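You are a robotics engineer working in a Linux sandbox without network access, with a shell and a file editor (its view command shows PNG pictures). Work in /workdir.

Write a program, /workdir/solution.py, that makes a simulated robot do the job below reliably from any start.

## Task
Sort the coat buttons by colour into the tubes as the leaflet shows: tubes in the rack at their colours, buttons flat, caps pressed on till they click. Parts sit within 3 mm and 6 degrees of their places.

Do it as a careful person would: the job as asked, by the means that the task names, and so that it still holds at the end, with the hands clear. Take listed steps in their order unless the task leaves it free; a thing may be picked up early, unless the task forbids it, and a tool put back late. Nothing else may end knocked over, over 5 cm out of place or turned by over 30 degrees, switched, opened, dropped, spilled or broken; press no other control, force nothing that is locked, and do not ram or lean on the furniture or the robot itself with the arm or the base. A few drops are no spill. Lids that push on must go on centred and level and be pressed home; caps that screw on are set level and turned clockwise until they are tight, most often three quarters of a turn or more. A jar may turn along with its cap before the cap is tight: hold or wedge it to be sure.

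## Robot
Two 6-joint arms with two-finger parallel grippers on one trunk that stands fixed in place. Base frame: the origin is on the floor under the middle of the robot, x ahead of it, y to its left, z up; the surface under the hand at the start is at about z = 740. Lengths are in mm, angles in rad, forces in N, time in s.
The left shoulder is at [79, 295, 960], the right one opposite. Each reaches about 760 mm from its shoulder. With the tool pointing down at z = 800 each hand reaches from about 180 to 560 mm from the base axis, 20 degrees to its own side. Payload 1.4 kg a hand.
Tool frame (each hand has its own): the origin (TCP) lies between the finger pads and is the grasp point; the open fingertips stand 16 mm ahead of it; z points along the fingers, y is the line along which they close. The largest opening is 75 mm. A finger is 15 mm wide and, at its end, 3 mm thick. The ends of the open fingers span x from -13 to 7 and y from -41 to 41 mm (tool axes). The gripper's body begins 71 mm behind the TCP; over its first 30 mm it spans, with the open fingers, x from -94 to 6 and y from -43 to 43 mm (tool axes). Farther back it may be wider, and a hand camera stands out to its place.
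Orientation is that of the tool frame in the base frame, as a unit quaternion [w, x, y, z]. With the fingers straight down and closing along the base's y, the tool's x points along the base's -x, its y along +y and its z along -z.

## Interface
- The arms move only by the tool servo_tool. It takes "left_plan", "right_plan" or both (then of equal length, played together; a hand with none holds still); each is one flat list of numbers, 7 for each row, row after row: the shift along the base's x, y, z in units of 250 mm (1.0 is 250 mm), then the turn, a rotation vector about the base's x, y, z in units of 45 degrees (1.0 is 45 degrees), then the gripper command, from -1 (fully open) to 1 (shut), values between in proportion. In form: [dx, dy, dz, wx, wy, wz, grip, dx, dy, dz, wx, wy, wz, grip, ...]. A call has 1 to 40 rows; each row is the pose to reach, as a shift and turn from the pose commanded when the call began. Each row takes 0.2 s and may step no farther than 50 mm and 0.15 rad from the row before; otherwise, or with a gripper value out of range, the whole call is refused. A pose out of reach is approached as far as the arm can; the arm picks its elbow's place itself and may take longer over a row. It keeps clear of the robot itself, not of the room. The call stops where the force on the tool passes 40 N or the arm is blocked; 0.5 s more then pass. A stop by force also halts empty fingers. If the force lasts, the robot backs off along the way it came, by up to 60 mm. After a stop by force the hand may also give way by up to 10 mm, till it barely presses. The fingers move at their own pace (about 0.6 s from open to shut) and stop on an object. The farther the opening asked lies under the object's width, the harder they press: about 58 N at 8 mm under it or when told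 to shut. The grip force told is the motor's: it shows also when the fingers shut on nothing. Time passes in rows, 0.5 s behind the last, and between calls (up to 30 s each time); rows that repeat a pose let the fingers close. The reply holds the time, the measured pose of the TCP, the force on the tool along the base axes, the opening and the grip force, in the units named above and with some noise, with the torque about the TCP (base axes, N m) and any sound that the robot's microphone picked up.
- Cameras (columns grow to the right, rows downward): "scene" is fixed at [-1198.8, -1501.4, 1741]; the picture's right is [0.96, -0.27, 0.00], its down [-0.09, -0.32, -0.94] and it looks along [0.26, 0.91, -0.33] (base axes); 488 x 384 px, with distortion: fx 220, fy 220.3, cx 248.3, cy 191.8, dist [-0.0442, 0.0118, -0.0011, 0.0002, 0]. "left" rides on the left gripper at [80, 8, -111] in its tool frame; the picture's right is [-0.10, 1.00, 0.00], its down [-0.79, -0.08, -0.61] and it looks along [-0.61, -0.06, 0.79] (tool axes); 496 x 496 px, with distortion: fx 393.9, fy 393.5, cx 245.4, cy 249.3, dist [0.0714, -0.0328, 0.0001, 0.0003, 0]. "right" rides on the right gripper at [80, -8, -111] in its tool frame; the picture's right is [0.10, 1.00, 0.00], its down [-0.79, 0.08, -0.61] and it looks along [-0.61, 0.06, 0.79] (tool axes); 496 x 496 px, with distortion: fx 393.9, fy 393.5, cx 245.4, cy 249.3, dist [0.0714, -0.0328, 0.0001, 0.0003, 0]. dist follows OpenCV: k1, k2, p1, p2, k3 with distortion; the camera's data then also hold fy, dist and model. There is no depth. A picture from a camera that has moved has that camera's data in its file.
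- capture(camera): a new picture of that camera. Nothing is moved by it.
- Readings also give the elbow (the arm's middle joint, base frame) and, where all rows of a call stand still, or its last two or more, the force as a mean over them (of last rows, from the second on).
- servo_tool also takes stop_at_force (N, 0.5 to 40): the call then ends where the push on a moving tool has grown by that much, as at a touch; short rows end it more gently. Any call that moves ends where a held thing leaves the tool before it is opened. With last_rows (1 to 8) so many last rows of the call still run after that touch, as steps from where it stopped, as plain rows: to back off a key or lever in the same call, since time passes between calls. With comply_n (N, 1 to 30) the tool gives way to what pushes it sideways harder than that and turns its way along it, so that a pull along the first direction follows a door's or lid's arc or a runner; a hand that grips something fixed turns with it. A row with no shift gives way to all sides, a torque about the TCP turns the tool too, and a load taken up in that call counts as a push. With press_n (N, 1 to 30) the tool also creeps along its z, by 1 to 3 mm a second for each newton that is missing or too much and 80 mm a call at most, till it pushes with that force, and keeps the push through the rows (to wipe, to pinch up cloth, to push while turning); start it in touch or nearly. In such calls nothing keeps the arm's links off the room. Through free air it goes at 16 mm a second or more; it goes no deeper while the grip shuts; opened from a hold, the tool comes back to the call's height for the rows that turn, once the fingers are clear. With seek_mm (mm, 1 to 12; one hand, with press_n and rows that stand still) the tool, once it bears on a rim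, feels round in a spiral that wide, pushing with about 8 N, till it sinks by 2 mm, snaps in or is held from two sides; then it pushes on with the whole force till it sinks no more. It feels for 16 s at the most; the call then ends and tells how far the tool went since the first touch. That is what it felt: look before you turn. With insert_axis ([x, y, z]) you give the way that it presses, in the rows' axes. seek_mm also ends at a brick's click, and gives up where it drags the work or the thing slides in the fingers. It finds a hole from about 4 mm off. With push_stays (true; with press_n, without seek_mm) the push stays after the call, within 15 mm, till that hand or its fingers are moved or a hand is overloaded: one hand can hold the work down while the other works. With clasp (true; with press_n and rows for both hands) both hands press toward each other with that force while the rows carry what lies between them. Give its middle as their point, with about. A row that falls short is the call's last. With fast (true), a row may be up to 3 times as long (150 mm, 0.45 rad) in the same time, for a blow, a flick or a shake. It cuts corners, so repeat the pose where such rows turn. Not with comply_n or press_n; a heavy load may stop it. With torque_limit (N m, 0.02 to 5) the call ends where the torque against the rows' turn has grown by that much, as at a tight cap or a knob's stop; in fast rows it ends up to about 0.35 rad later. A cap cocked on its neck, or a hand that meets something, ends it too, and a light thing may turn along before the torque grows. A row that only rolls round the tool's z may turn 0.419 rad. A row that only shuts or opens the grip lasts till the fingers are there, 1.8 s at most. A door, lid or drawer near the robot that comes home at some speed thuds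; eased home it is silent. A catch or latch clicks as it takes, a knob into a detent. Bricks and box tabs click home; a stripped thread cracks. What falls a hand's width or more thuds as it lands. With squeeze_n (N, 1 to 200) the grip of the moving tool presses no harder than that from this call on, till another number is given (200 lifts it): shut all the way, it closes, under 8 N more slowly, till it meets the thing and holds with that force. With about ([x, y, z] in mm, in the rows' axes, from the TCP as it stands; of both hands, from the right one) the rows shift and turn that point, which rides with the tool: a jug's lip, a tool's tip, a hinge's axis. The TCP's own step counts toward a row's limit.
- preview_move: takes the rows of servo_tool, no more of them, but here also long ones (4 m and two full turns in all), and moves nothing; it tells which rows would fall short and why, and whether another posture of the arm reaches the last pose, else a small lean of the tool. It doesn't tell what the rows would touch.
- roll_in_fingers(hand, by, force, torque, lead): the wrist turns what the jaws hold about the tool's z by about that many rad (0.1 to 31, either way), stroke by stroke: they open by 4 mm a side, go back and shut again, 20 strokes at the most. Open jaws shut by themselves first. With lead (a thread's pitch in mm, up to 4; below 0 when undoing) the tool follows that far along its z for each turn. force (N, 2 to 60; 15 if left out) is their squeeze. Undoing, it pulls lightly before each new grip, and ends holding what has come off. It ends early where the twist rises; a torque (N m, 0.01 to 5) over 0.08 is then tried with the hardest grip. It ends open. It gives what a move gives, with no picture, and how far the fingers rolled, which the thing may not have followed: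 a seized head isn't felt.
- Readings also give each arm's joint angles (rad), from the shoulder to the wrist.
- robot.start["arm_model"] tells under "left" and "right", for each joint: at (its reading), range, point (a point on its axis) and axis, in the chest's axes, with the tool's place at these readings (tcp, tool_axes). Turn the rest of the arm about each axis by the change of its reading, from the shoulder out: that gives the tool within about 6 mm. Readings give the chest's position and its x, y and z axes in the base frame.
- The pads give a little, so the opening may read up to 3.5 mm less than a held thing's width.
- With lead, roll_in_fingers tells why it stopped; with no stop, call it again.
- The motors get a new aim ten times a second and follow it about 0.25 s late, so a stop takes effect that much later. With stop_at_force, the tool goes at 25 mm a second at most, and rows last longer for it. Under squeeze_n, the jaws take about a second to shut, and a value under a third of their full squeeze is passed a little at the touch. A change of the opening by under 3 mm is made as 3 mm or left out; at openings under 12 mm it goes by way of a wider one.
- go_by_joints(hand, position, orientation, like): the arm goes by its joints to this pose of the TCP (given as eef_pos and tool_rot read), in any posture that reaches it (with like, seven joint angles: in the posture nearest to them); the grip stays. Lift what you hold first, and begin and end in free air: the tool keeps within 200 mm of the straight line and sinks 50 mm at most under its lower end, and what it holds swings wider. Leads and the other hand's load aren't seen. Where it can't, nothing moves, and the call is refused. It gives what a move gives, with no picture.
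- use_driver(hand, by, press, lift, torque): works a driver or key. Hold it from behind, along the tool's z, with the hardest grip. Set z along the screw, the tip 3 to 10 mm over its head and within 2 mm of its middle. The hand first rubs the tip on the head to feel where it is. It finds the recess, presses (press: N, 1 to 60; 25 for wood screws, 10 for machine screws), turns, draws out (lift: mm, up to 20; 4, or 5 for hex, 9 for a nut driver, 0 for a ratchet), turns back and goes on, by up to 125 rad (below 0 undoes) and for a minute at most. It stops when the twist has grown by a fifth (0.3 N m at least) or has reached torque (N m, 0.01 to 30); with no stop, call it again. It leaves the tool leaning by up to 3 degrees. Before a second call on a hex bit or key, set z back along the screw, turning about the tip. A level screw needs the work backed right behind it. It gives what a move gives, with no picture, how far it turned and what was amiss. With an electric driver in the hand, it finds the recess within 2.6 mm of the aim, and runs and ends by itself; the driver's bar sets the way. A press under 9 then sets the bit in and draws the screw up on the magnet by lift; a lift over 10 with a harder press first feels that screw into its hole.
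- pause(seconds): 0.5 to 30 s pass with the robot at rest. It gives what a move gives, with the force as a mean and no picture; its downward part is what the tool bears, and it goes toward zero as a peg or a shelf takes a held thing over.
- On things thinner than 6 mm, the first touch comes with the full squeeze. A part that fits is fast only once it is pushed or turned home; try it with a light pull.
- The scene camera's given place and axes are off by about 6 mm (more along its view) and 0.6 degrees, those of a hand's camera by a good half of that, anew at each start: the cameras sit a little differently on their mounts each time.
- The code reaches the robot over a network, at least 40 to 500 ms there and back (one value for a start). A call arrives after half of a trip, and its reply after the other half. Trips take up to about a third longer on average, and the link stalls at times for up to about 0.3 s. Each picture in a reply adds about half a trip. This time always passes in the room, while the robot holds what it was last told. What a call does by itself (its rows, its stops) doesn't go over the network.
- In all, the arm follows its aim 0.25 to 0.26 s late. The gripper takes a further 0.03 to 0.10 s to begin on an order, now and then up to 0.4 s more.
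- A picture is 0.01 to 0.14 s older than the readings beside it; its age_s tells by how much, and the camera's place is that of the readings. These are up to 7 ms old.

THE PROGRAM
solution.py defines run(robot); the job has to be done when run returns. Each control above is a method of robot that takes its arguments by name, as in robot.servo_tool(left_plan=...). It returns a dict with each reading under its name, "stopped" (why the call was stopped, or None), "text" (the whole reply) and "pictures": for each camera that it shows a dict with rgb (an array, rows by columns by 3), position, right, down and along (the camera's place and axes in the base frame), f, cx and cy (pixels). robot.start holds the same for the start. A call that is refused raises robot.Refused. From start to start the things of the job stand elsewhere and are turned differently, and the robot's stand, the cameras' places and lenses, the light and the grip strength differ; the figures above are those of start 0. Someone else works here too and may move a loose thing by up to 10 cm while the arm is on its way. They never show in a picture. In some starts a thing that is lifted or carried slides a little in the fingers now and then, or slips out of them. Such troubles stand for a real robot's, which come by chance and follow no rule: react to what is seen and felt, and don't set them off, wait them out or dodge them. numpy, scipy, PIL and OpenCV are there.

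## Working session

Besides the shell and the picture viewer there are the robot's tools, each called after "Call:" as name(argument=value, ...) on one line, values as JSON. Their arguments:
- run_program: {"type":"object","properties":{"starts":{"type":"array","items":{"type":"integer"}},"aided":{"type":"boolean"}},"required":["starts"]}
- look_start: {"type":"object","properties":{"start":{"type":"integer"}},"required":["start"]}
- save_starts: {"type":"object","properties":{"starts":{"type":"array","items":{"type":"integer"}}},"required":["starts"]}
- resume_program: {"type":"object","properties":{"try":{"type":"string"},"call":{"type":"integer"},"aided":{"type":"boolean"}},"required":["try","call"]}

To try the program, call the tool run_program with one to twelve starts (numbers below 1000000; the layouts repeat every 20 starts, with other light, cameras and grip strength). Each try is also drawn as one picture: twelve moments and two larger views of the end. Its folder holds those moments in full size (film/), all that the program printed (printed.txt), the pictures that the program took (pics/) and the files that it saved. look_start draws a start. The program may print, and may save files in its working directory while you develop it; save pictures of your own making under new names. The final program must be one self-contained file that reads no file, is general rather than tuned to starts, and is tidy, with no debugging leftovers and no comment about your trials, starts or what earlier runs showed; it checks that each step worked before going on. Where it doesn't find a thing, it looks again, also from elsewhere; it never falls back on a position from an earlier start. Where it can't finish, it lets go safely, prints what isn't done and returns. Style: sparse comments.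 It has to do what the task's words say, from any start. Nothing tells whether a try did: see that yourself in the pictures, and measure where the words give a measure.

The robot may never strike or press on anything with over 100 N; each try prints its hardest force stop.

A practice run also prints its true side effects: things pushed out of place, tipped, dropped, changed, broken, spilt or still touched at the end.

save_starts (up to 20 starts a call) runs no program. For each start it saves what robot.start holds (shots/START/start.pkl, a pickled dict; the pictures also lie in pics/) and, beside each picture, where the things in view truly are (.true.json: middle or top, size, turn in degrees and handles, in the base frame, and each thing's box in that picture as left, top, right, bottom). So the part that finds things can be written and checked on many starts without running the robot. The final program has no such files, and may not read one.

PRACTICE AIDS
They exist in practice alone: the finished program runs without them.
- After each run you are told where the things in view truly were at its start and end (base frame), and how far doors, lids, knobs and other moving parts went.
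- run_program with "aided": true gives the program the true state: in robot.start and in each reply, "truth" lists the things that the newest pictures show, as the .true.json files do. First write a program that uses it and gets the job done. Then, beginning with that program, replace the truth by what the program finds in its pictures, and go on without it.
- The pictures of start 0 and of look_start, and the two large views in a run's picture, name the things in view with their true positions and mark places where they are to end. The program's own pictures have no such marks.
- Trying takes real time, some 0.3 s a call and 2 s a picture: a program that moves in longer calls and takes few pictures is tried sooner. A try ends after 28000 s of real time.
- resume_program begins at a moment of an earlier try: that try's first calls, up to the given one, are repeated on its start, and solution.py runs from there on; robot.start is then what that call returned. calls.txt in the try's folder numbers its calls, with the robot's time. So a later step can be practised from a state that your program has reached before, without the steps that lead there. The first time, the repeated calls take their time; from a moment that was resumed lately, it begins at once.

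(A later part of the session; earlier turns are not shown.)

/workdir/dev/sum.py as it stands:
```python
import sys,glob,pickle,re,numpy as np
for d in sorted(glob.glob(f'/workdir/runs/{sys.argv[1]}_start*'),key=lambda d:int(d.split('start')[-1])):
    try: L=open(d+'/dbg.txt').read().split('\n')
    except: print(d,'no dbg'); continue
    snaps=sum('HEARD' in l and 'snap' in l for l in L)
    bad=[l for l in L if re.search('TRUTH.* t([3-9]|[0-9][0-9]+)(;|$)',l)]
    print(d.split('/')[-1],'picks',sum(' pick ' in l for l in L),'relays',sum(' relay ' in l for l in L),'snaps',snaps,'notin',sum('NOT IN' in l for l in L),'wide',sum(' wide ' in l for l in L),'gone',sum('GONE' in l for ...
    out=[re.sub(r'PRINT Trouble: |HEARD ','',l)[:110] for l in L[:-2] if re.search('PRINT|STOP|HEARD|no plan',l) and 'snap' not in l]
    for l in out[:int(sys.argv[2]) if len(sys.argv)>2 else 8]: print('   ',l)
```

Call:
run_program(starts=[526,126,57,58,33,38,29,34], aided=true)

```text
start 526: the program ran to its end; ended at 1527 s after 1201 calls; force stops 0; side effects: none; picture: runs/058_start526/film.png
truly, at the start (base frame, mm): tube rack middle [380.0, -101.0, 752.0], turned -27.0 degrees; blue-banded tube middle [564.0, -367.0, 763.0], turned -106.0 degrees; coat button middle [395.0, 235.0, 747.0], turned -55.0 degrees; coat button middle [460.0, 156.0, 747.0], turned -106.0 degrees; yellow-banded tube middle [425.0, -328.0, 763.0], turned -106.0 degrees; coat button middle [509.0, 199.0, 747.0], turned -63.0 degrees; coat button middle [350.0, 192.0, 747.0], turned -68.0 degrees; coat button middle [416.0, 110.0, 747.0], turned -27.0 degrees; coat button middle [345.0, 255.0, 747.0], turned -53.0 degrees; coat button middle [405.0, 175.0, 747.0],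 turned -64.0 degrees; coat button middle [467.0, 94.0, 747.0], turned -65.0 degrees; cream-banded tube middle [495.0, -347.0, 763.0], turned -106.0 degrees; coat button middle [454.0, 217.0, 747.0], turned -88.0 degrees; coat button middle [360.0, 128.0, 747.0], turned -109.0 degrees; tube cap middle [476.0, -416.0, 751.0], turned -106.0 degrees; tube cap middle [614.0, -454.0, 751.0], turned -106.0 degrees
truly, at the end (base frame, mm): tube rack middle [380.0, -101.0, 752.0], turned -27.0 degrees; coat button middle [470.0, -140.0, 759.0], turned -154.0 degrees; tube cap middle [471.0, -141.0, 788.0], turned -69.0 degrees; coat button tray middle [407.0, 172.0, 746.0], turned -110.0 degrees; tube tray middle [520.0, -391.0, 746.0], turned -106.0 degrees

start 126: the program ran to its end; ended at 1336 s after 1275 calls; force stops 0; side effects: none; picture: runs/058_start126/film.png
truly, at the start (base frame, mm): tube rack middle [380.0, -101.0, 752.0], turned -27.0 degrees; blue-banded tube middle [564.0, -367.0, 763.0], turned -106.0 degrees; coat button middle [395.0, 235.0, 747.0], turned -55.0 degrees; coat button middle [460.0, 156.0, 747.0], turned -106.0 degrees; coat button middle [305.0, 151.0, 747.0], turned -107.0 degrees; yellow-banded tube middle [425.0, -328.0, 763.0], turned -106.0 degrees; coat button middle [350.0, 192.0, 747.0], turned -68.0 degrees; coat button middle [416.0, 110.0, 747.0], turned -27.0 degrees; pink-banded tube middle [633.0, -386.0, 763.0], turned -106.0 degrees; coat button middle [345.0, 255.0, 747.0], turned -53.0 degrees; coat button middle [405.0, 175.0, 747.0], turned -64.0 degrees; coat button middle [467.0, 94.0, 747.0], turned -65.0 degrees; cream-banded tube middle [495.0, -347.0, 763.0], turned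 -106.0 degrees; coat button middle [454.0, 217.0, 747.0], turned -88.0 degrees; coat button middle [360.0, 128.0, 747.0], turned -109.0 degrees; tube cap middle [476.0, -416.0, 751.0], turned -106.0 degrees
truly, at the end (base frame, mm): tube rack middle [380.0, -102.0, 752.0], turned -27.0 degrees; coat button middle [471.0, -140.0, 759.0], turned -153.0 degrees; coat button tray middle [405.0, 174.0, 746.0], turned -110.0 degrees; tube tray middle [520.0, -392.0, 746.0], turned -106.0 degrees

start 57: the program ran to its end; ended at 1388 s after 1355 calls; force stops 0; side effects: none; picture: runs/058_start57/film.png
truly, at the start (base frame, mm): tube rack middle [509.0, 59.0, 752.0], turned 107.0 degrees; coat button middle [406.0, 387.0, 747.0], turned -32.0 degrees; coat button middle [356.0, 274.0, 747.0], turned -84.0 degrees; yellow-banded tube middle [429.0, -172.0, 763.0], turned -93.0 degrees; coat button middle [525.0, 399.0, 747.0], turned -40.0 degrees; coat button middle [382.0, 330.0, 747.0], turned -45.0 degrees; coat button middle [475.0, 280.0, 747.0], turned -4.0 degrees; coat button middle [352.0, 385.0, 747.0], turned -30.0 degrees; coat button middle [438.0, 336.0, 747.0], turned -41.0 degrees; coat button middle [528.0, 285.0, 747.0], turned -42.0 degrees; cream-banded tube middle [501.0, -175.0, 763.0], turned -93.0 degrees; coat button middle [468.0, 394.0, 747.0], turned -65.0 degrees; coat button middle [416.0, 274.0, 747.0], turned -86.0 degrees; tube cap middle [642.0, -253.0, 751.0], turned -93.0 degrees; tube cap middle [426.0, -243.0, 751.0], turned -93.0 degrees; tube cap middle [570.0, -250.0, 751.0], turned -93.0 degrees
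truly, at the end (base frame, mm): tube rack middle [509.0, 59.0, 752.0], turned 107.0 degrees; blue-banded tube middle [532.0, -38.0, 771.0], turned -74.0 degrees; coat button middle [532.0, -38.0, 771.0], turned -109.0 degrees; coat button middle [532.0, -37.0, 759.0], turned -110.0 degrees; coat button middle [531.0, -39.0, 765.0], turned -116.0 degrees; yellow-banded tube middle [513.0, 25.0, 771.0], turned -76.0 degrees; coat button middle [514.0, 24.0, 771.0], turned -84.0 degrees; coat button middle [512.0, 24.0, 759.0], turned -63.0 degrees; coat button middle [514.0, 25.0, 765.0], turned -57.0 degrees; pink-banded tube middle [494.0, 89.0, 771.0], turned -62.0 degrees; coat button middle [494.0, 89.0, 771.0], turned -74.0 degrees; coat button middle [493.0, 88.0, 759.0], turned -75.0 degrees; coat button middle [494.0, 90.0, 765.0], turned -64.0 degrees; cream-banded tube middle [474.0, 151.0, 771.0], turned -19.0 degrees; coat button middle [474.0, 151.0, 759.0], turned -101.0 degrees; tube cap middle [532.0, -38.0, 788.0], turned -71.0 degrees

start 58: the program ran to its end; ended at 1513 s after 1376 calls; force stops 0; side effects: none; picture: runs/058_start58/film.png
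truly, at the start (base frame, mm): tube rack middle [485.0, -85.0, 752.0], turned -139.0 degrees; blue-banded tube middle [497.0, -357.0, 763.0], turned -112.0 degrees; coat button middle [426.0, 220.0, 747.0], turned -38.0 degrees; coat button middle [511.0, 162.0, 747.0], turned -89.0 degrees; coat button middle [364.0, 113.0, 747.0], turned -90.0 degrees; yellow-banded tube middle [364.0, -303.0, 763.0], turned -112.0 degrees; coat button middle [545.0, 217.0, 747.0], turned -47.0 degrees; coat button middle [395.0, 165.0, 747.0], turned -51.0 degrees; coat button middle [482.0, 105.0, 747.0], turned -11.0 degrees; pink-banded tube middle [564.0, -384.0, 763.0], turned -112.0 degrees; coat button middle [372.0, 224.0, 747.0], turned -37.0 degrees; coat button middle [452.0, 165.0, 747.0], turned -47.0 degrees; coat button middle [535.0, 104.0, 747.0], turned -49.0 degrees; cream-banded tube middle [430.0, -330.0, 763.0], turned -112.0 degrees; coat button middle [488.0, 219.0, 747.0], turned -71.0 degrees; coat button middle [423.0, 106.0, 747.0], turned -92.0 degrees
truly, at the end (base frame, mm): tube rack middle [485.0, -85.0, 752.0], turned -139.0 degrees; pink-banded tube middle [464.0, -111.0, 771.0], turned -78.0 degrees; coat button middle [463.0, -111.0, 759.0], turned -69.0 degrees; coat button middle [465.0, -113.0, 765.0], turned -86.0 degrees; coat button middle [465.0, -112.0, 771.0], turned -74.0 degrees; cream-banded tube middle [414.0, -154.0, 771.0], turned -83.0 degrees; coat button middle [415.0, -154.0, 765.0], turned -111.0 degrees; coat button middle [414.0, -154.0, 759.0], turned -110.0 degrees; tube cap middle [565.0, -25.0, 788.0], turned -67.0 degrees; tube cap middle [513.0, -68.0, 788.0], turned -67.0 degrees; tube cap middle [464.0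, -111.0, 788.0], turned -72.0 degrees; coat button tray middle [466.0, 164.0, 746.0], turned -95.0 degrees; tube tray middle [450.0, -377.0, 746.0], turned -112.0 degrees

start 33: the program ran to its end; ended at 1129 s after 1210 calls; force stops 0; side effects: none; picture: runs/058_start33/film.png
truly, at the start (base frame, mm): tube rack middle [445.0, -32.0, 752.0], turned 139.0 degrees; blue-banded tube middle [450.0, -328.0, 763.0], turned -115.0 degrees; coat button middle [372.0, 297.0, 747.0], turned -49.0 degrees; coat button middle [446.0, 224.0, 747.0], turned -100.0 degrees; coat button middle [292.0, 203.0, 747.0], turned -101.0 degrees; yellow-banded tube middle [319.0, -267.0, 763.0], turned -115.0 degrees; coat button middle [490.0, 273.0, 747.0], turned -58.0 degrees; coat button middle [332.0, 249.0, 747.0], turned -62.0 degrees; coat button middle [407.0, 174.0, 747.0], turned -21.0 degrees; pink-banded tube middle [515.0, -358.0, 763.0], turned -115.0 degrees; coat button middle [388.0, 238.0, 747.0], turned -58.0 degrees; coat button middle [459.0, 164.0, 747.0], turned -59.0 degrees; cream-banded tube middle [385.0, -297.0, 763.0], turned -115.0 degrees; coat button middle [433.0, 285.0, 747.0], turned -82.0 degrees; coat button middle [349.0, 186.0, 747.0], turned -103.0 degrees; coat button tray middle [389.0, 237.0, 746.0], turned -104.0 degrees
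truly, at the end (base frame, mm): tube rack middle [445.0, -33.0, 752.0], turned 139.0 degrees; blue-banded tube middle [515.0, -102.0, 771.0], turned -86.0 degrees; coat button middle [514.0, -102.0, 771.0], turned -146.0 degrees; yellow-banded tube middle [466.0, -59.0, 771.0], turned -94.0 degrees; coat button middle [466.0, -60.0, 765.0], turned -98.0 degrees; coat button middle [467.0, -59.0, 771.0], turned -44.0 degrees; pink-banded tube middle [416.0, -16.0, 771.0], turned -63.0 degrees; coat button middle [416.0, -15.0, 765.0], turned -85.0 degrees; coat button middle [415.0, -16.0, 759.0], turned -87.0 degrees; coat button middle [415.0, -16.0, 771.0], turned -82.0 degrees; cream-banded tube middle [367.0, 27.0, 771.0], turned -68.0 degrees; coat button middle [367.0, 27.0, 759.0], turned -124.0 degrees; tube cap middle [515.0, -102.0, 788.0], turned -79.0 degrees; tube cap middle [466.0, -59.0, 788.0], turned -71.0 degrees; tube cap middle [416.0, -16.0, 788.0], turned -86.0 degrees; tube cap middle [367.0, 27.0, 788.0], turned -54.0 degrees

start 38: the program ran to its end; ended at 1715 s after 1528 calls; force stops 0; side effects: none; picture: runs/058_start38/film.png
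truly, at the start (base frame, mm): tube rack middle [485.0, -85.0, 752.0], turned -139.0 degrees; blue-banded tube middle [497.0, -357.0, 763.0], turned -112.0 degrees; coat button middle [426.0, 220.0, 747.0], turned -38.0 degrees; coat button middle [511.0, 162.0, 747.0], turned -89.0 degrees; yellow-banded tube middle [364.0, -303.0, 763.0], turned -112.0 degrees; coat button middle [395.0, 165.0, 747.0], turned -51.0 degrees; pink-banded tube middle [564.0, -384.0, 763.0], turned -112.0 degrees; coat button middle [372.0, 224.0, 747.0], turned -37.0 degrees; coat button middle [452.0, 165.0, 747.0], turned -47.0 degrees; coat button middle [535.0, 104.0, 747.0], turned -49.0 degrees; cream-banded tube middle [430.0, -330.0, 763.0], turned -112.0 degrees; tube cap middle [404.0, -396.0, 751.0], turned -112.0 degrees; tube cap middle [537.0, -450.0, 751.0], turned -112.0 degrees; tube cap middle [337.0, -369.0, 751.0], turned -112.0 degrees; tube cap middle [470.0, -423.0, 751.0], turned -112.0 degrees; tube tray middle [450.0, -377.0, 746.0], turned -112.0 degrees
truly, at the end (base frame, mm): tube rack middle [485.0, -85.0, 752.0], turned -139.0 degrees; pink-banded tube middle [464.0, -112.0, 771.0], turned -76.0 degrees; coat button middle [464.0, -111.0, 759.0], turned -38.0 degrees; coat button middle [465.0, -112.0, 765.0], turned -71.0 degrees; coat button middle [465.0, -111.0, 771.0], turned -72.0 degrees; cream-banded tube middle [414.0, -155.0, 771.0], turned -83.0 degrees; coat button middle [414.0, -154.0, 765.0], turned -110.0 degrees; coat button middle [413.0, -156.0, 759.0], turned -119.0 degrees; tube cap middle [564.0, -25.0, 788.0], turned -67.0 degrees; tube cap middle [514.0, -69.0, 788.0], turned -66.0 degrees; tube cap middle [464.0, -112.0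, 788.0], turned -71.0 degrees; tube cap middle [414.0, -155.0, 788.0], turned -71.0 degrees; coat button tray middle [462.0, 159.0, 746.0], turned -93.0 degrees; tube tray middle [450.0, -377.0, 746.0], turned -112.0 degrees

start 29: the program ran to its end; ended at 1257 s after 1212 calls; force stops 0; side effects: none; picture: runs/058_start29/film.png
truly, at the start (base frame, mm): tube rack middle [411.0, -43.0, 752.0], turned 168.0 degrees; blue-banded tube middle [423.0, -247.0, 763.0], turned -75.0 degrees; coat button middle [391.0, 248.0, 747.0], turned -35.0 degrees; coat button middle [478.0, 195.0, 747.0], turned -87.0 degrees; coat button middle [334.0, 139.0, 747.0], turned -87.0 degrees; yellow-banded tube middle [284.0, -284.0, 763.0], turned -75.0 degrees; coat button middle [363.0, 192.0, 747.0], turned -49.0 degrees; coat button middle [452.0, 137.0, 747.0], turned -8.0 degrees; coat button middle [337.0, 250.0, 747.0], turned -34.0 degrees; coat button middle [419.0, 195.0, 747.0], turned -44.0 degrees; coat button middle [505.0, 139.0, 747.0], turned -46.0 degrees; cream-banded tube middle [353.0, -266.0, 763.0], turned -75.0 degrees; coat button middle [452.0, 251.0, 747.0], turned -68.0 degrees; coat button middle [393.0, 135.0, 747.0], turned -89.0 degrees; tube cap middle [372.0, -334.0, 751.0], turned -75.0 degrees; tube cap middle [511.0, -297.0, 751.0], turned -75.0 degrees
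truly, at the end (base frame, mm): tube rack middle [411.0, -43.0, 752.0], turned 168.0 degrees; blue-banded tube middle [507.0, -70.0, 771.0], turned -54.0 degrees; coat button middle [507.0, -71.0, 771.0], turned -72.0 degrees; coat button middle [507.0, -71.0, 765.0], turned -111.0 degrees; coat button middle [506.0, -70.0, 759.0], turned -122.0 degrees; yellow-banded tube middle [442.0, -57.0, 771.0], turned -46.0 degrees; coat button middle [443.0, -57.0, 765.0], turned -81.0 degrees; coat button middle [442.0, -58.0, 759.0], turned -72.0 degrees; coat button middle [442.0, -58.0, 771.0], turned -31.0 degrees; pink-banded tube middle [377.0, -43.0, 771.0], turned -47.0 degrees; coat button middle [376.0, -42.0, 759.0], turned -69.0 degrees; coat button middle [378.0, -43.0, 771.0], turned -75.0 degrees; coat button middle [378.0, -43.0, 765.0], turned -73.0 degrees; cream-banded tube middle [313.0, -29.0, 771.0], turned -32.0 degrees; coat button middle [314.0, -28.0, 765.0], turned -119.0 degrees; coat button middle [314.0, -29.0, 759.0], turned -115.0 degrees

start 34: the program ran to its end; ended at 1246 s after 1284 calls; force stops 0; side effects: none; picture: runs/058_start34/film.png
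truly, at the start (base frame, mm): tube rack middle [402.0, 24.0, 752.0], turned -78.0 degrees; blue-banded tube middle [360.0, -221.0, 763.0], turned -84.0 degrees; coat button middle [297.0, 365.0, 747.0], turned -40.0 degrees; coat button middle [380.0, 305.0, 747.0], turned -91.0 degrees; coat button middle [416.0, 359.0, 747.0], turned -49.0 degrees; coat button middle [265.0, 312.0, 747.0], turned -53.0 degrees; coat button middle [350.0, 249.0, 747.0], turned -12.0 degrees; pink-banded tube middle [432.0, -214.0, 763.0], turned -84.0 degrees; coat button middle [321.0, 310.0, 747.0], turned -49.0 degrees; coat button middle [403.0, 247.0, 747.0], turned -50.0 degrees; cream-banded tube middle [288.0, -228.0, 763.0], turned -84.0 degrees; coat button middle [359.0, 363.0, 747.0], turned -73.0 degrees; coat button middle [290.0, 252.0, 747.0], turned -94.0 degrees; tube cap middle [296.0, -299.0, 751.0], turned -84.0 degrees; tube cap middle [439.0, -285.0, 751.0], turned -84.0 degrees; tube cap middle [224.0, -306.0, 751.0], turned -84.0 degrees
truly, at the end (base frame, mm): tube rack middle [401.0, 24.0, 752.0], turned -78.0 degrees; yellow-banded tube middle [401.0, 57.0, 771.0], turned -38.0 degrees; coat button middle [400.0, 58.0, 759.0], turned -40.0 degrees; pink-banded tube middle [414.0, -7.0, 771.0], turned -60.0 degrees; coat button middle [415.0, -8.0, 765.0], turned -152.0 degrees; coat button middle [413.0, -7.0, 759.0], turned -93.0 degrees; coat button middle [415.0, -7.0, 771.0], turned -83.0 degrees; cream-banded tube middle [427.0, -72.0, 771.0], turned -69.0 degrees; coat button middle [426.0, -71.0, 759.0], turned -134.0 degrees; coat button middle [427.0, -71.0, 765.0], turned 171.0 degrees; tube cap middle [387.0, 122.0, 788.0], turned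 -81.0 degrees; tube cap middle [401.0, 57.0, 788.0], turned -39.0 degrees; tube cap middle [414.0, -7.0, 788.0], turned -75.0 degrees; tube cap middle [427.0, -72.0, 788.0], turned -53.0 degrees; coat button tray middle [323.0, 308.0, 746.0], turned -95.0 degrees; tube tray middle [328.0, -261.0, 746.0], turned -84.0 degrees
```

```bash
cd /workdir; python3 dev/sum.py 058; python3 dev/flips.py 058; python3 dev/slips.py 058 | head -14; grep -h -B3 -A9 "slide" runs/058_start57/dbg.txt | cut -c1-130 | head -60
```

```text
058_start29 picks 19 relays 0 snaps 4 notin 3 wide 3 gone 0 tilted 0 [1212] PRINT Done.
058_start33 picks 21 relays 2 snaps 4 notin 0 wide 7 gone 0 tilted 0 [1210] PRINT Done.
058_start34 picks 23 relays 2 snaps 4 notin 0 wide 3 gone 0 tilted 0 [1284] PRINT Done.
    [844] STOP stopped in row 12 (left hand): the held thing left the tool; the commanded pose is now the measured
    [845] the cream button slipped out of the fingers
    [849] the cream button is not in its tube
    [907] the fingers did not get hold of the cream button
058_start38 picks 23 relays 2 snaps 4 notin 9 wide 3 gone 0 tilted 0 [1528] PRINT Done.
    [816] STOP stopped in row 3 (left hand): the held thing left the tool; the commanded pose is now the measured 
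    [818] the fingers did not get hold of the pink button
    [848] STOP stopped in row 2 (left hand): the held thing left the tool; the commanded pose is now the measured 
    [850] the fingers did not get hold of the pink button
058_start57 picks 24 relays 2 snaps 4 notin 3 wide 5 gone 1 tilted 0 [1355] PRINT Done.
    [458] the fingers did not get hold of the blue button
    [600] STOP stopped in row 1 (left hand): the held thing left the tool; the commanded pose is now the measured 
    [602] the fingers did not get hold of the yellow button
058_start58 picks 19 relays 0 snaps 4 notin 2 wide 4 gone 0 tilted 0 [1376] PRINT Done.
    [368] STOP stopped in row 1 (left hand): the held thing left the tool; the commanded pose is now the measured 
    [369] STOP stopped in row 1 (left hand): the held thing left the tool; the commanded pose is now the measured 
    [369] the blue button slipped out of the fingers
    [411] STOP stopped in row 1 (left hand): the held thing left the tool; the commanded pose is now the measured 
    [412] the blue button slipped out of the fingers
    [812] STOP stopped in row 1 (left hand): the held thing left the tool; the commanded pose is now the measured 
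    [815] the pink button slipped out of the fingers
058_start126 picks 21 relays 1 snaps 4 notin 4 wide 5 gone 0 tilted 1 [1275] PRINT Done.
    [451] the fingers did not get hold of the yellow button
058_start526 picks 22 relays 1 snaps 4 notin 2 wide 4 gone 0 tilted 3 [1201] PRINT Done.
    [517] STOP stopped in row 1 (left hand): the held thing left the tool; the commanded pose is now the measured 
    [520] the yellow button slipped out of the fingers
    [606] STOP stopped in row 1 (left hand): the held thing left the tool; the commanded pose is now the measured 
    [608] the fingers did not get hold of the pink button
    [751] STOP stopped in row 1 (left hand): the held thing left the tool; the commanded pose is now the measured 
    [753] the fingers did not get hold of the pink button
84
058_start126 996 k 2 pitch 18 aim [ 0.1 -0.2 -1.2] held [-0.3 -0.3  0. ] lies [-2.3 -1.4  1.2] N 4.0 notin 0 tilt 180
x [-3,-1.2) 0/0 [-1.2,-0.8) 0/3 [-0.8,-0.4) 0/15 [-0.4,0) 0/24 [0,0.4) 1/15 [0.4,0.8) 0/21 [0.8,1.2) 0/3 [1.2,3) 0/3
y [-3,-1.2) 0/2 [-1.2,-0.8) 0/1 [-0.8,-0.4) 0/15 [-0.4,0) 1/29 [0,0.4) 0/24 [0.4,0.8) 0/12 [0.8,1.2) 0/1 [1.2,3) 0/0
z [-9,-4) 0/0 [-4,-3) 0/1 [-3,-2.5) 0/7 [-2.5,-2) 0/8 [-2,-1.5) 0/17 [-1.5,-1) 1/16 [-1,0) 0/26 [0,3) 0/9
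r [0,0.4) 1/17 [0.4,0.7) 0/41 [0.7,1) 0/13 [1,1.3) 0/9 [1.3,1.6) 0/3 [1.6,3) 0/1
pitch [-20,0) 0/0 [0,5) 0/20 [5,10) 0/17 [10,15) 0/3 [15,20) 1/11 [20,25) 0/14 [25,30) 0/19 [30,60) 0/0
k [0.5,1.5) 0/31 [1.5,2.5) 1/30 [2.5,3.5) 0/23
104 [ 9 75 15  4  1]
058_start126 [451]  nohold pitch 9 lies None grips 0 [1.  0.3 3.8 0.4]
058_start34 [845]  carry pitch 16 lies [-3.5 -0.3  1.9] grips 2 [-1.4  0.   0.  26.7]
058_start34 [907]  nohold pitch 21 lies None grips 0 [-0.7  2.6  0.6  0. ]
058_start38 [818]  nohold pitch 25 lies None grips 0 [3.7 1.8 4.2 0. ]
058_start38 [850]  nohold pitch 25 lies None grips 0 [ 5.1 -3.6  5.2 15.8]
058_start526 [520]  mouth pitch 9 lies [-3.1 -0.2  2.5] grips 1 [-0.5  0.3  0.6 26.5]
058_start526 [608]  nohold pitch 21 lies None grips 0 [ 9.   1.6 11.7  8.6]
058_start526 [753]  nohold pitch 21 lies None grips 0 [ 1.2 -0.2  4.2  0. ]
058_start57 [458]  nohold pitch 28 lies None grips 0 [0.4 0.3 1.2 0. ]
058_start57 [602]  nohold pitch 16 lies None grips 0 [ 0.4 -0.2  4.2  0. ]
058_start58 [369]  mouth pitch 30 lies [-2.2  0.4  2.4] grips 2 [-1.   0.1  0.5 26.2]
058_start58 [412]  mouth pitch 30 lies [-0.2  0.1  3.2] grips 1 [ 1.1 -0.3  1.3 26.2]
058_start58 [815]  mouth pitch 25 lies [-1.5  0.1  2.6] grips 1 [-0.1  0.4  0.8 26.6]
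[345]     sink 9.8 4.2 1.1 0.7 0.7 1.2 0.7 1.8 2.1 5.7 2.3 2.1 2.2 0.6 -0.0 -0.1 -0.4 -0.6 -0.2 -0.8 -1.2 -1.1 -0.9 | xy [ 1.2 -0.
[347]   held [0.1 0.0 0.0]
[347]   aim off [ 0.0 -0.9 -1.1]
[348]     slide [-0.0 -1.2  0.9] touch -2.0
[349]     slide [-0.0 -0.8  0.8] touch -1.7
[350]     slide [ 0.3 -0.7  0.4] touch -1.6
[352]   held [-0.2  0.0  0.0]
[352]   aim off [ 0.6 -0.7  0.4]
[356]   count 1 [ 0.0 25.9] attempt 0
[356]   TRUTH tube 531 -38 771 t0; button 531 -37 759 t0
[358] pick blue button left pitch 28 swing 0.0
[361]   see blue button blue [-0.9 -0.4  0.0] z 743.8
[364]   see blue button blue [-0.6 -0.2  0.0] z 743.8
[372]     sink 5.9 4.5 2.5 0.2 -0.1 -0.3 -0.2 | xy [ 4.6 -0.3] worst [4.6 0.3] N 3.5
[373]     down n 2 low -7.2 end [ 0.9 -0.3 -1.6] maxN 3.5
--
[565]     sink 8.8 3.8 3.1 -0.2 -0.9 -1.3 -1.6 -1.7 -1.8 | xy [-0.4 -0.2] worst [0.6 0.5] N 2.9
[567]   held [ 0.6 -0.3  0.0]
[567]   aim off [-0.8 -0.8 -1.8]
[568]     slide [-0.8 -0.6  0.3] touch -0.9
[569]     slide [ 3.7 -1.0  2.6] touch -0.3
[570]     slide [-0.2 -0.4  0.0] touch 0.2
[572]   held [ 1.2 -0.1  0.0]
[572]   aim off [ 0.6 -0.2 -1.5]
[576]   count 1 [ 0.0 45.7] attempt 0
[576]   TRUTH tube 513 25 771 t0; button 512 25 759 t0
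[578] pick yellow button left pitch 16 swing 0.0
[581]   see yellow button yellow [-2.5  2.5  0.0] z 744.0
[584]   see yellow button yellow [-0.6  0.3  0.0] z 744.1
[595]     sink 5.3 5.1 4.8 2.9 1.8 -0.2 -1.1 -1.3 -1.2 | xy [-0.3  0.5] worst [0.5 0.5] N 4.2
[595]   floor -1.3
--
[654]     sink 8.1 5.8 5.8 2.8 2.7 5.2 4.2 1.7 2.0 -0.6 -1.0 -1.3 -2.2 -2.6 -3.2 -3.0 | xy [0.1 0.8] worst [0.6 0.8] N 3.7
[656]   held [ 0.8 -0.1  0.0]
[656]   aim off [ 0.9  0.7 -1.9]
[657]     slide [1.3 0.7 0.7] touch -1.8
[658]     slide [0.2 0.7 0.2] touch -1.6
[659]     slide [0.3 0.6 0.5] touch -1.4
[661]   held [ 0.9 -0.1  0.0]
[661]   aim off [ 0.1  0.8 -1.9]
[662]     slide [-0.1  1.1  0.1] touch -1.6
[663]     slide [-0.0  1.0  0.3] touch -1.5
[664]     slide [0.0 0.8 0.3] touch -1.3
[666]   held [ 0.5 -0.3  0.0]
[666]   aim off [-0.4  0.6 -1.9]
[667]     slide [-0.4  0.8  0.0] touch -1.1
[668]     slide [-0.1  0.9  0.1] touch -1.1
[669]     slide [1.3 0.8 1.5] touch -0.7
[671]   held [ 0.8 -0.2  0.0]
[671]   aim off [3.4 0.5 2.1]
[671]   NOT IN
[686]     sink 9.1 4.7 0.4 5.5 5.9 5.9 2.4 2.4 2.2 1.8 -1.4 -2.3 -2.4 -2.4 -2.3 | xy [ 0.3 -0.3] worst [3.1 0.3] N 3.8
[688]   held [ 0.4 -0.4  0.0]
[688]   aim off [-0.5  0.1 -1.9]
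[692]   count 2 [-2.1 62.7] attempt 0
[692]   TRUTH tube 512 25 771 t0; button 511 25 759 t0; button 513 26 765 t0
[694] pick yellow button left pitch 16 swing 0.0
--
[751]     sink 6.9 7.6 7.8 7.5 4.3 1.2 0.7 1.5 -1.7 -1.7 -1.7 -1.8 -1.7 -1.9 -1.9 | xy [ 1.2 -0.2] worst [1.3 0.8] N 3.6
[753]   held [ 0.1 -0.2  0.0]
```

```bash
cd /workdir && ls src dev | head -100 && wc -l src/*.py && grep -n "centre_button" -n src/*.py
```

```text
dev:
aimerr.py
aimerr2.py
b1.py
b_cap.py
b_seat.py
b_stir.py
b_stray.py
base.py
bundle.py
calls.py
cam.py
cands.pkl
counts.py
drops.pkl
drops.py
drops2.py
e1.py
e10.py
e11.py
e2.py
e3.py
e4.py
e5.py
e6.py
e7.py
e8.py
e9.py
ends.py
final.py
final_046.py
final_055.py
final_try.py
fits.pkl
flips.py
flips2.py
fr.py
fr2.py
full.py
grips.py
held.pkl
hook.py
jl.pkl
jl.py
jl2.py
kin.py
lay.py
lay2.py
lean.pkl
lib.py
light.py
m0.png
m1.png
m2.png
mk.sh
mkheld.py
mkleads.py
mkres.py
mont.py
notin.py
p0.png
pics.py
plan.py
plot.py
reach.py
replay.py
rows.pkl
rows0.pkl
rows1.pkl
show.py
sinks.py
slides.py
slips.py
src_018
src_020
src_022
src_025
src_028
src_029
src_032
src_042
src_043
src_046
src_055
src_055b
stall.py
sub.py
sum.py
sv
sv.py
t1.py
t10.py
t11.py
t12.py
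t13.py
t14.py
t15.py
t16.py
t17.py
t18.py
  109 src/a_geom.py
  257 src/b_view.py
  260 src/c_parts.py
  334 src/d_hand.py
  947 src/e_job.py
 1907 total
src/e_job.py:587:    def centre_button(self, hand, colour):
src/e_job.py:614:            mouth = (self.centre_button if hand.held.kind is BUTTON else self.aim)(hand, colour)
```

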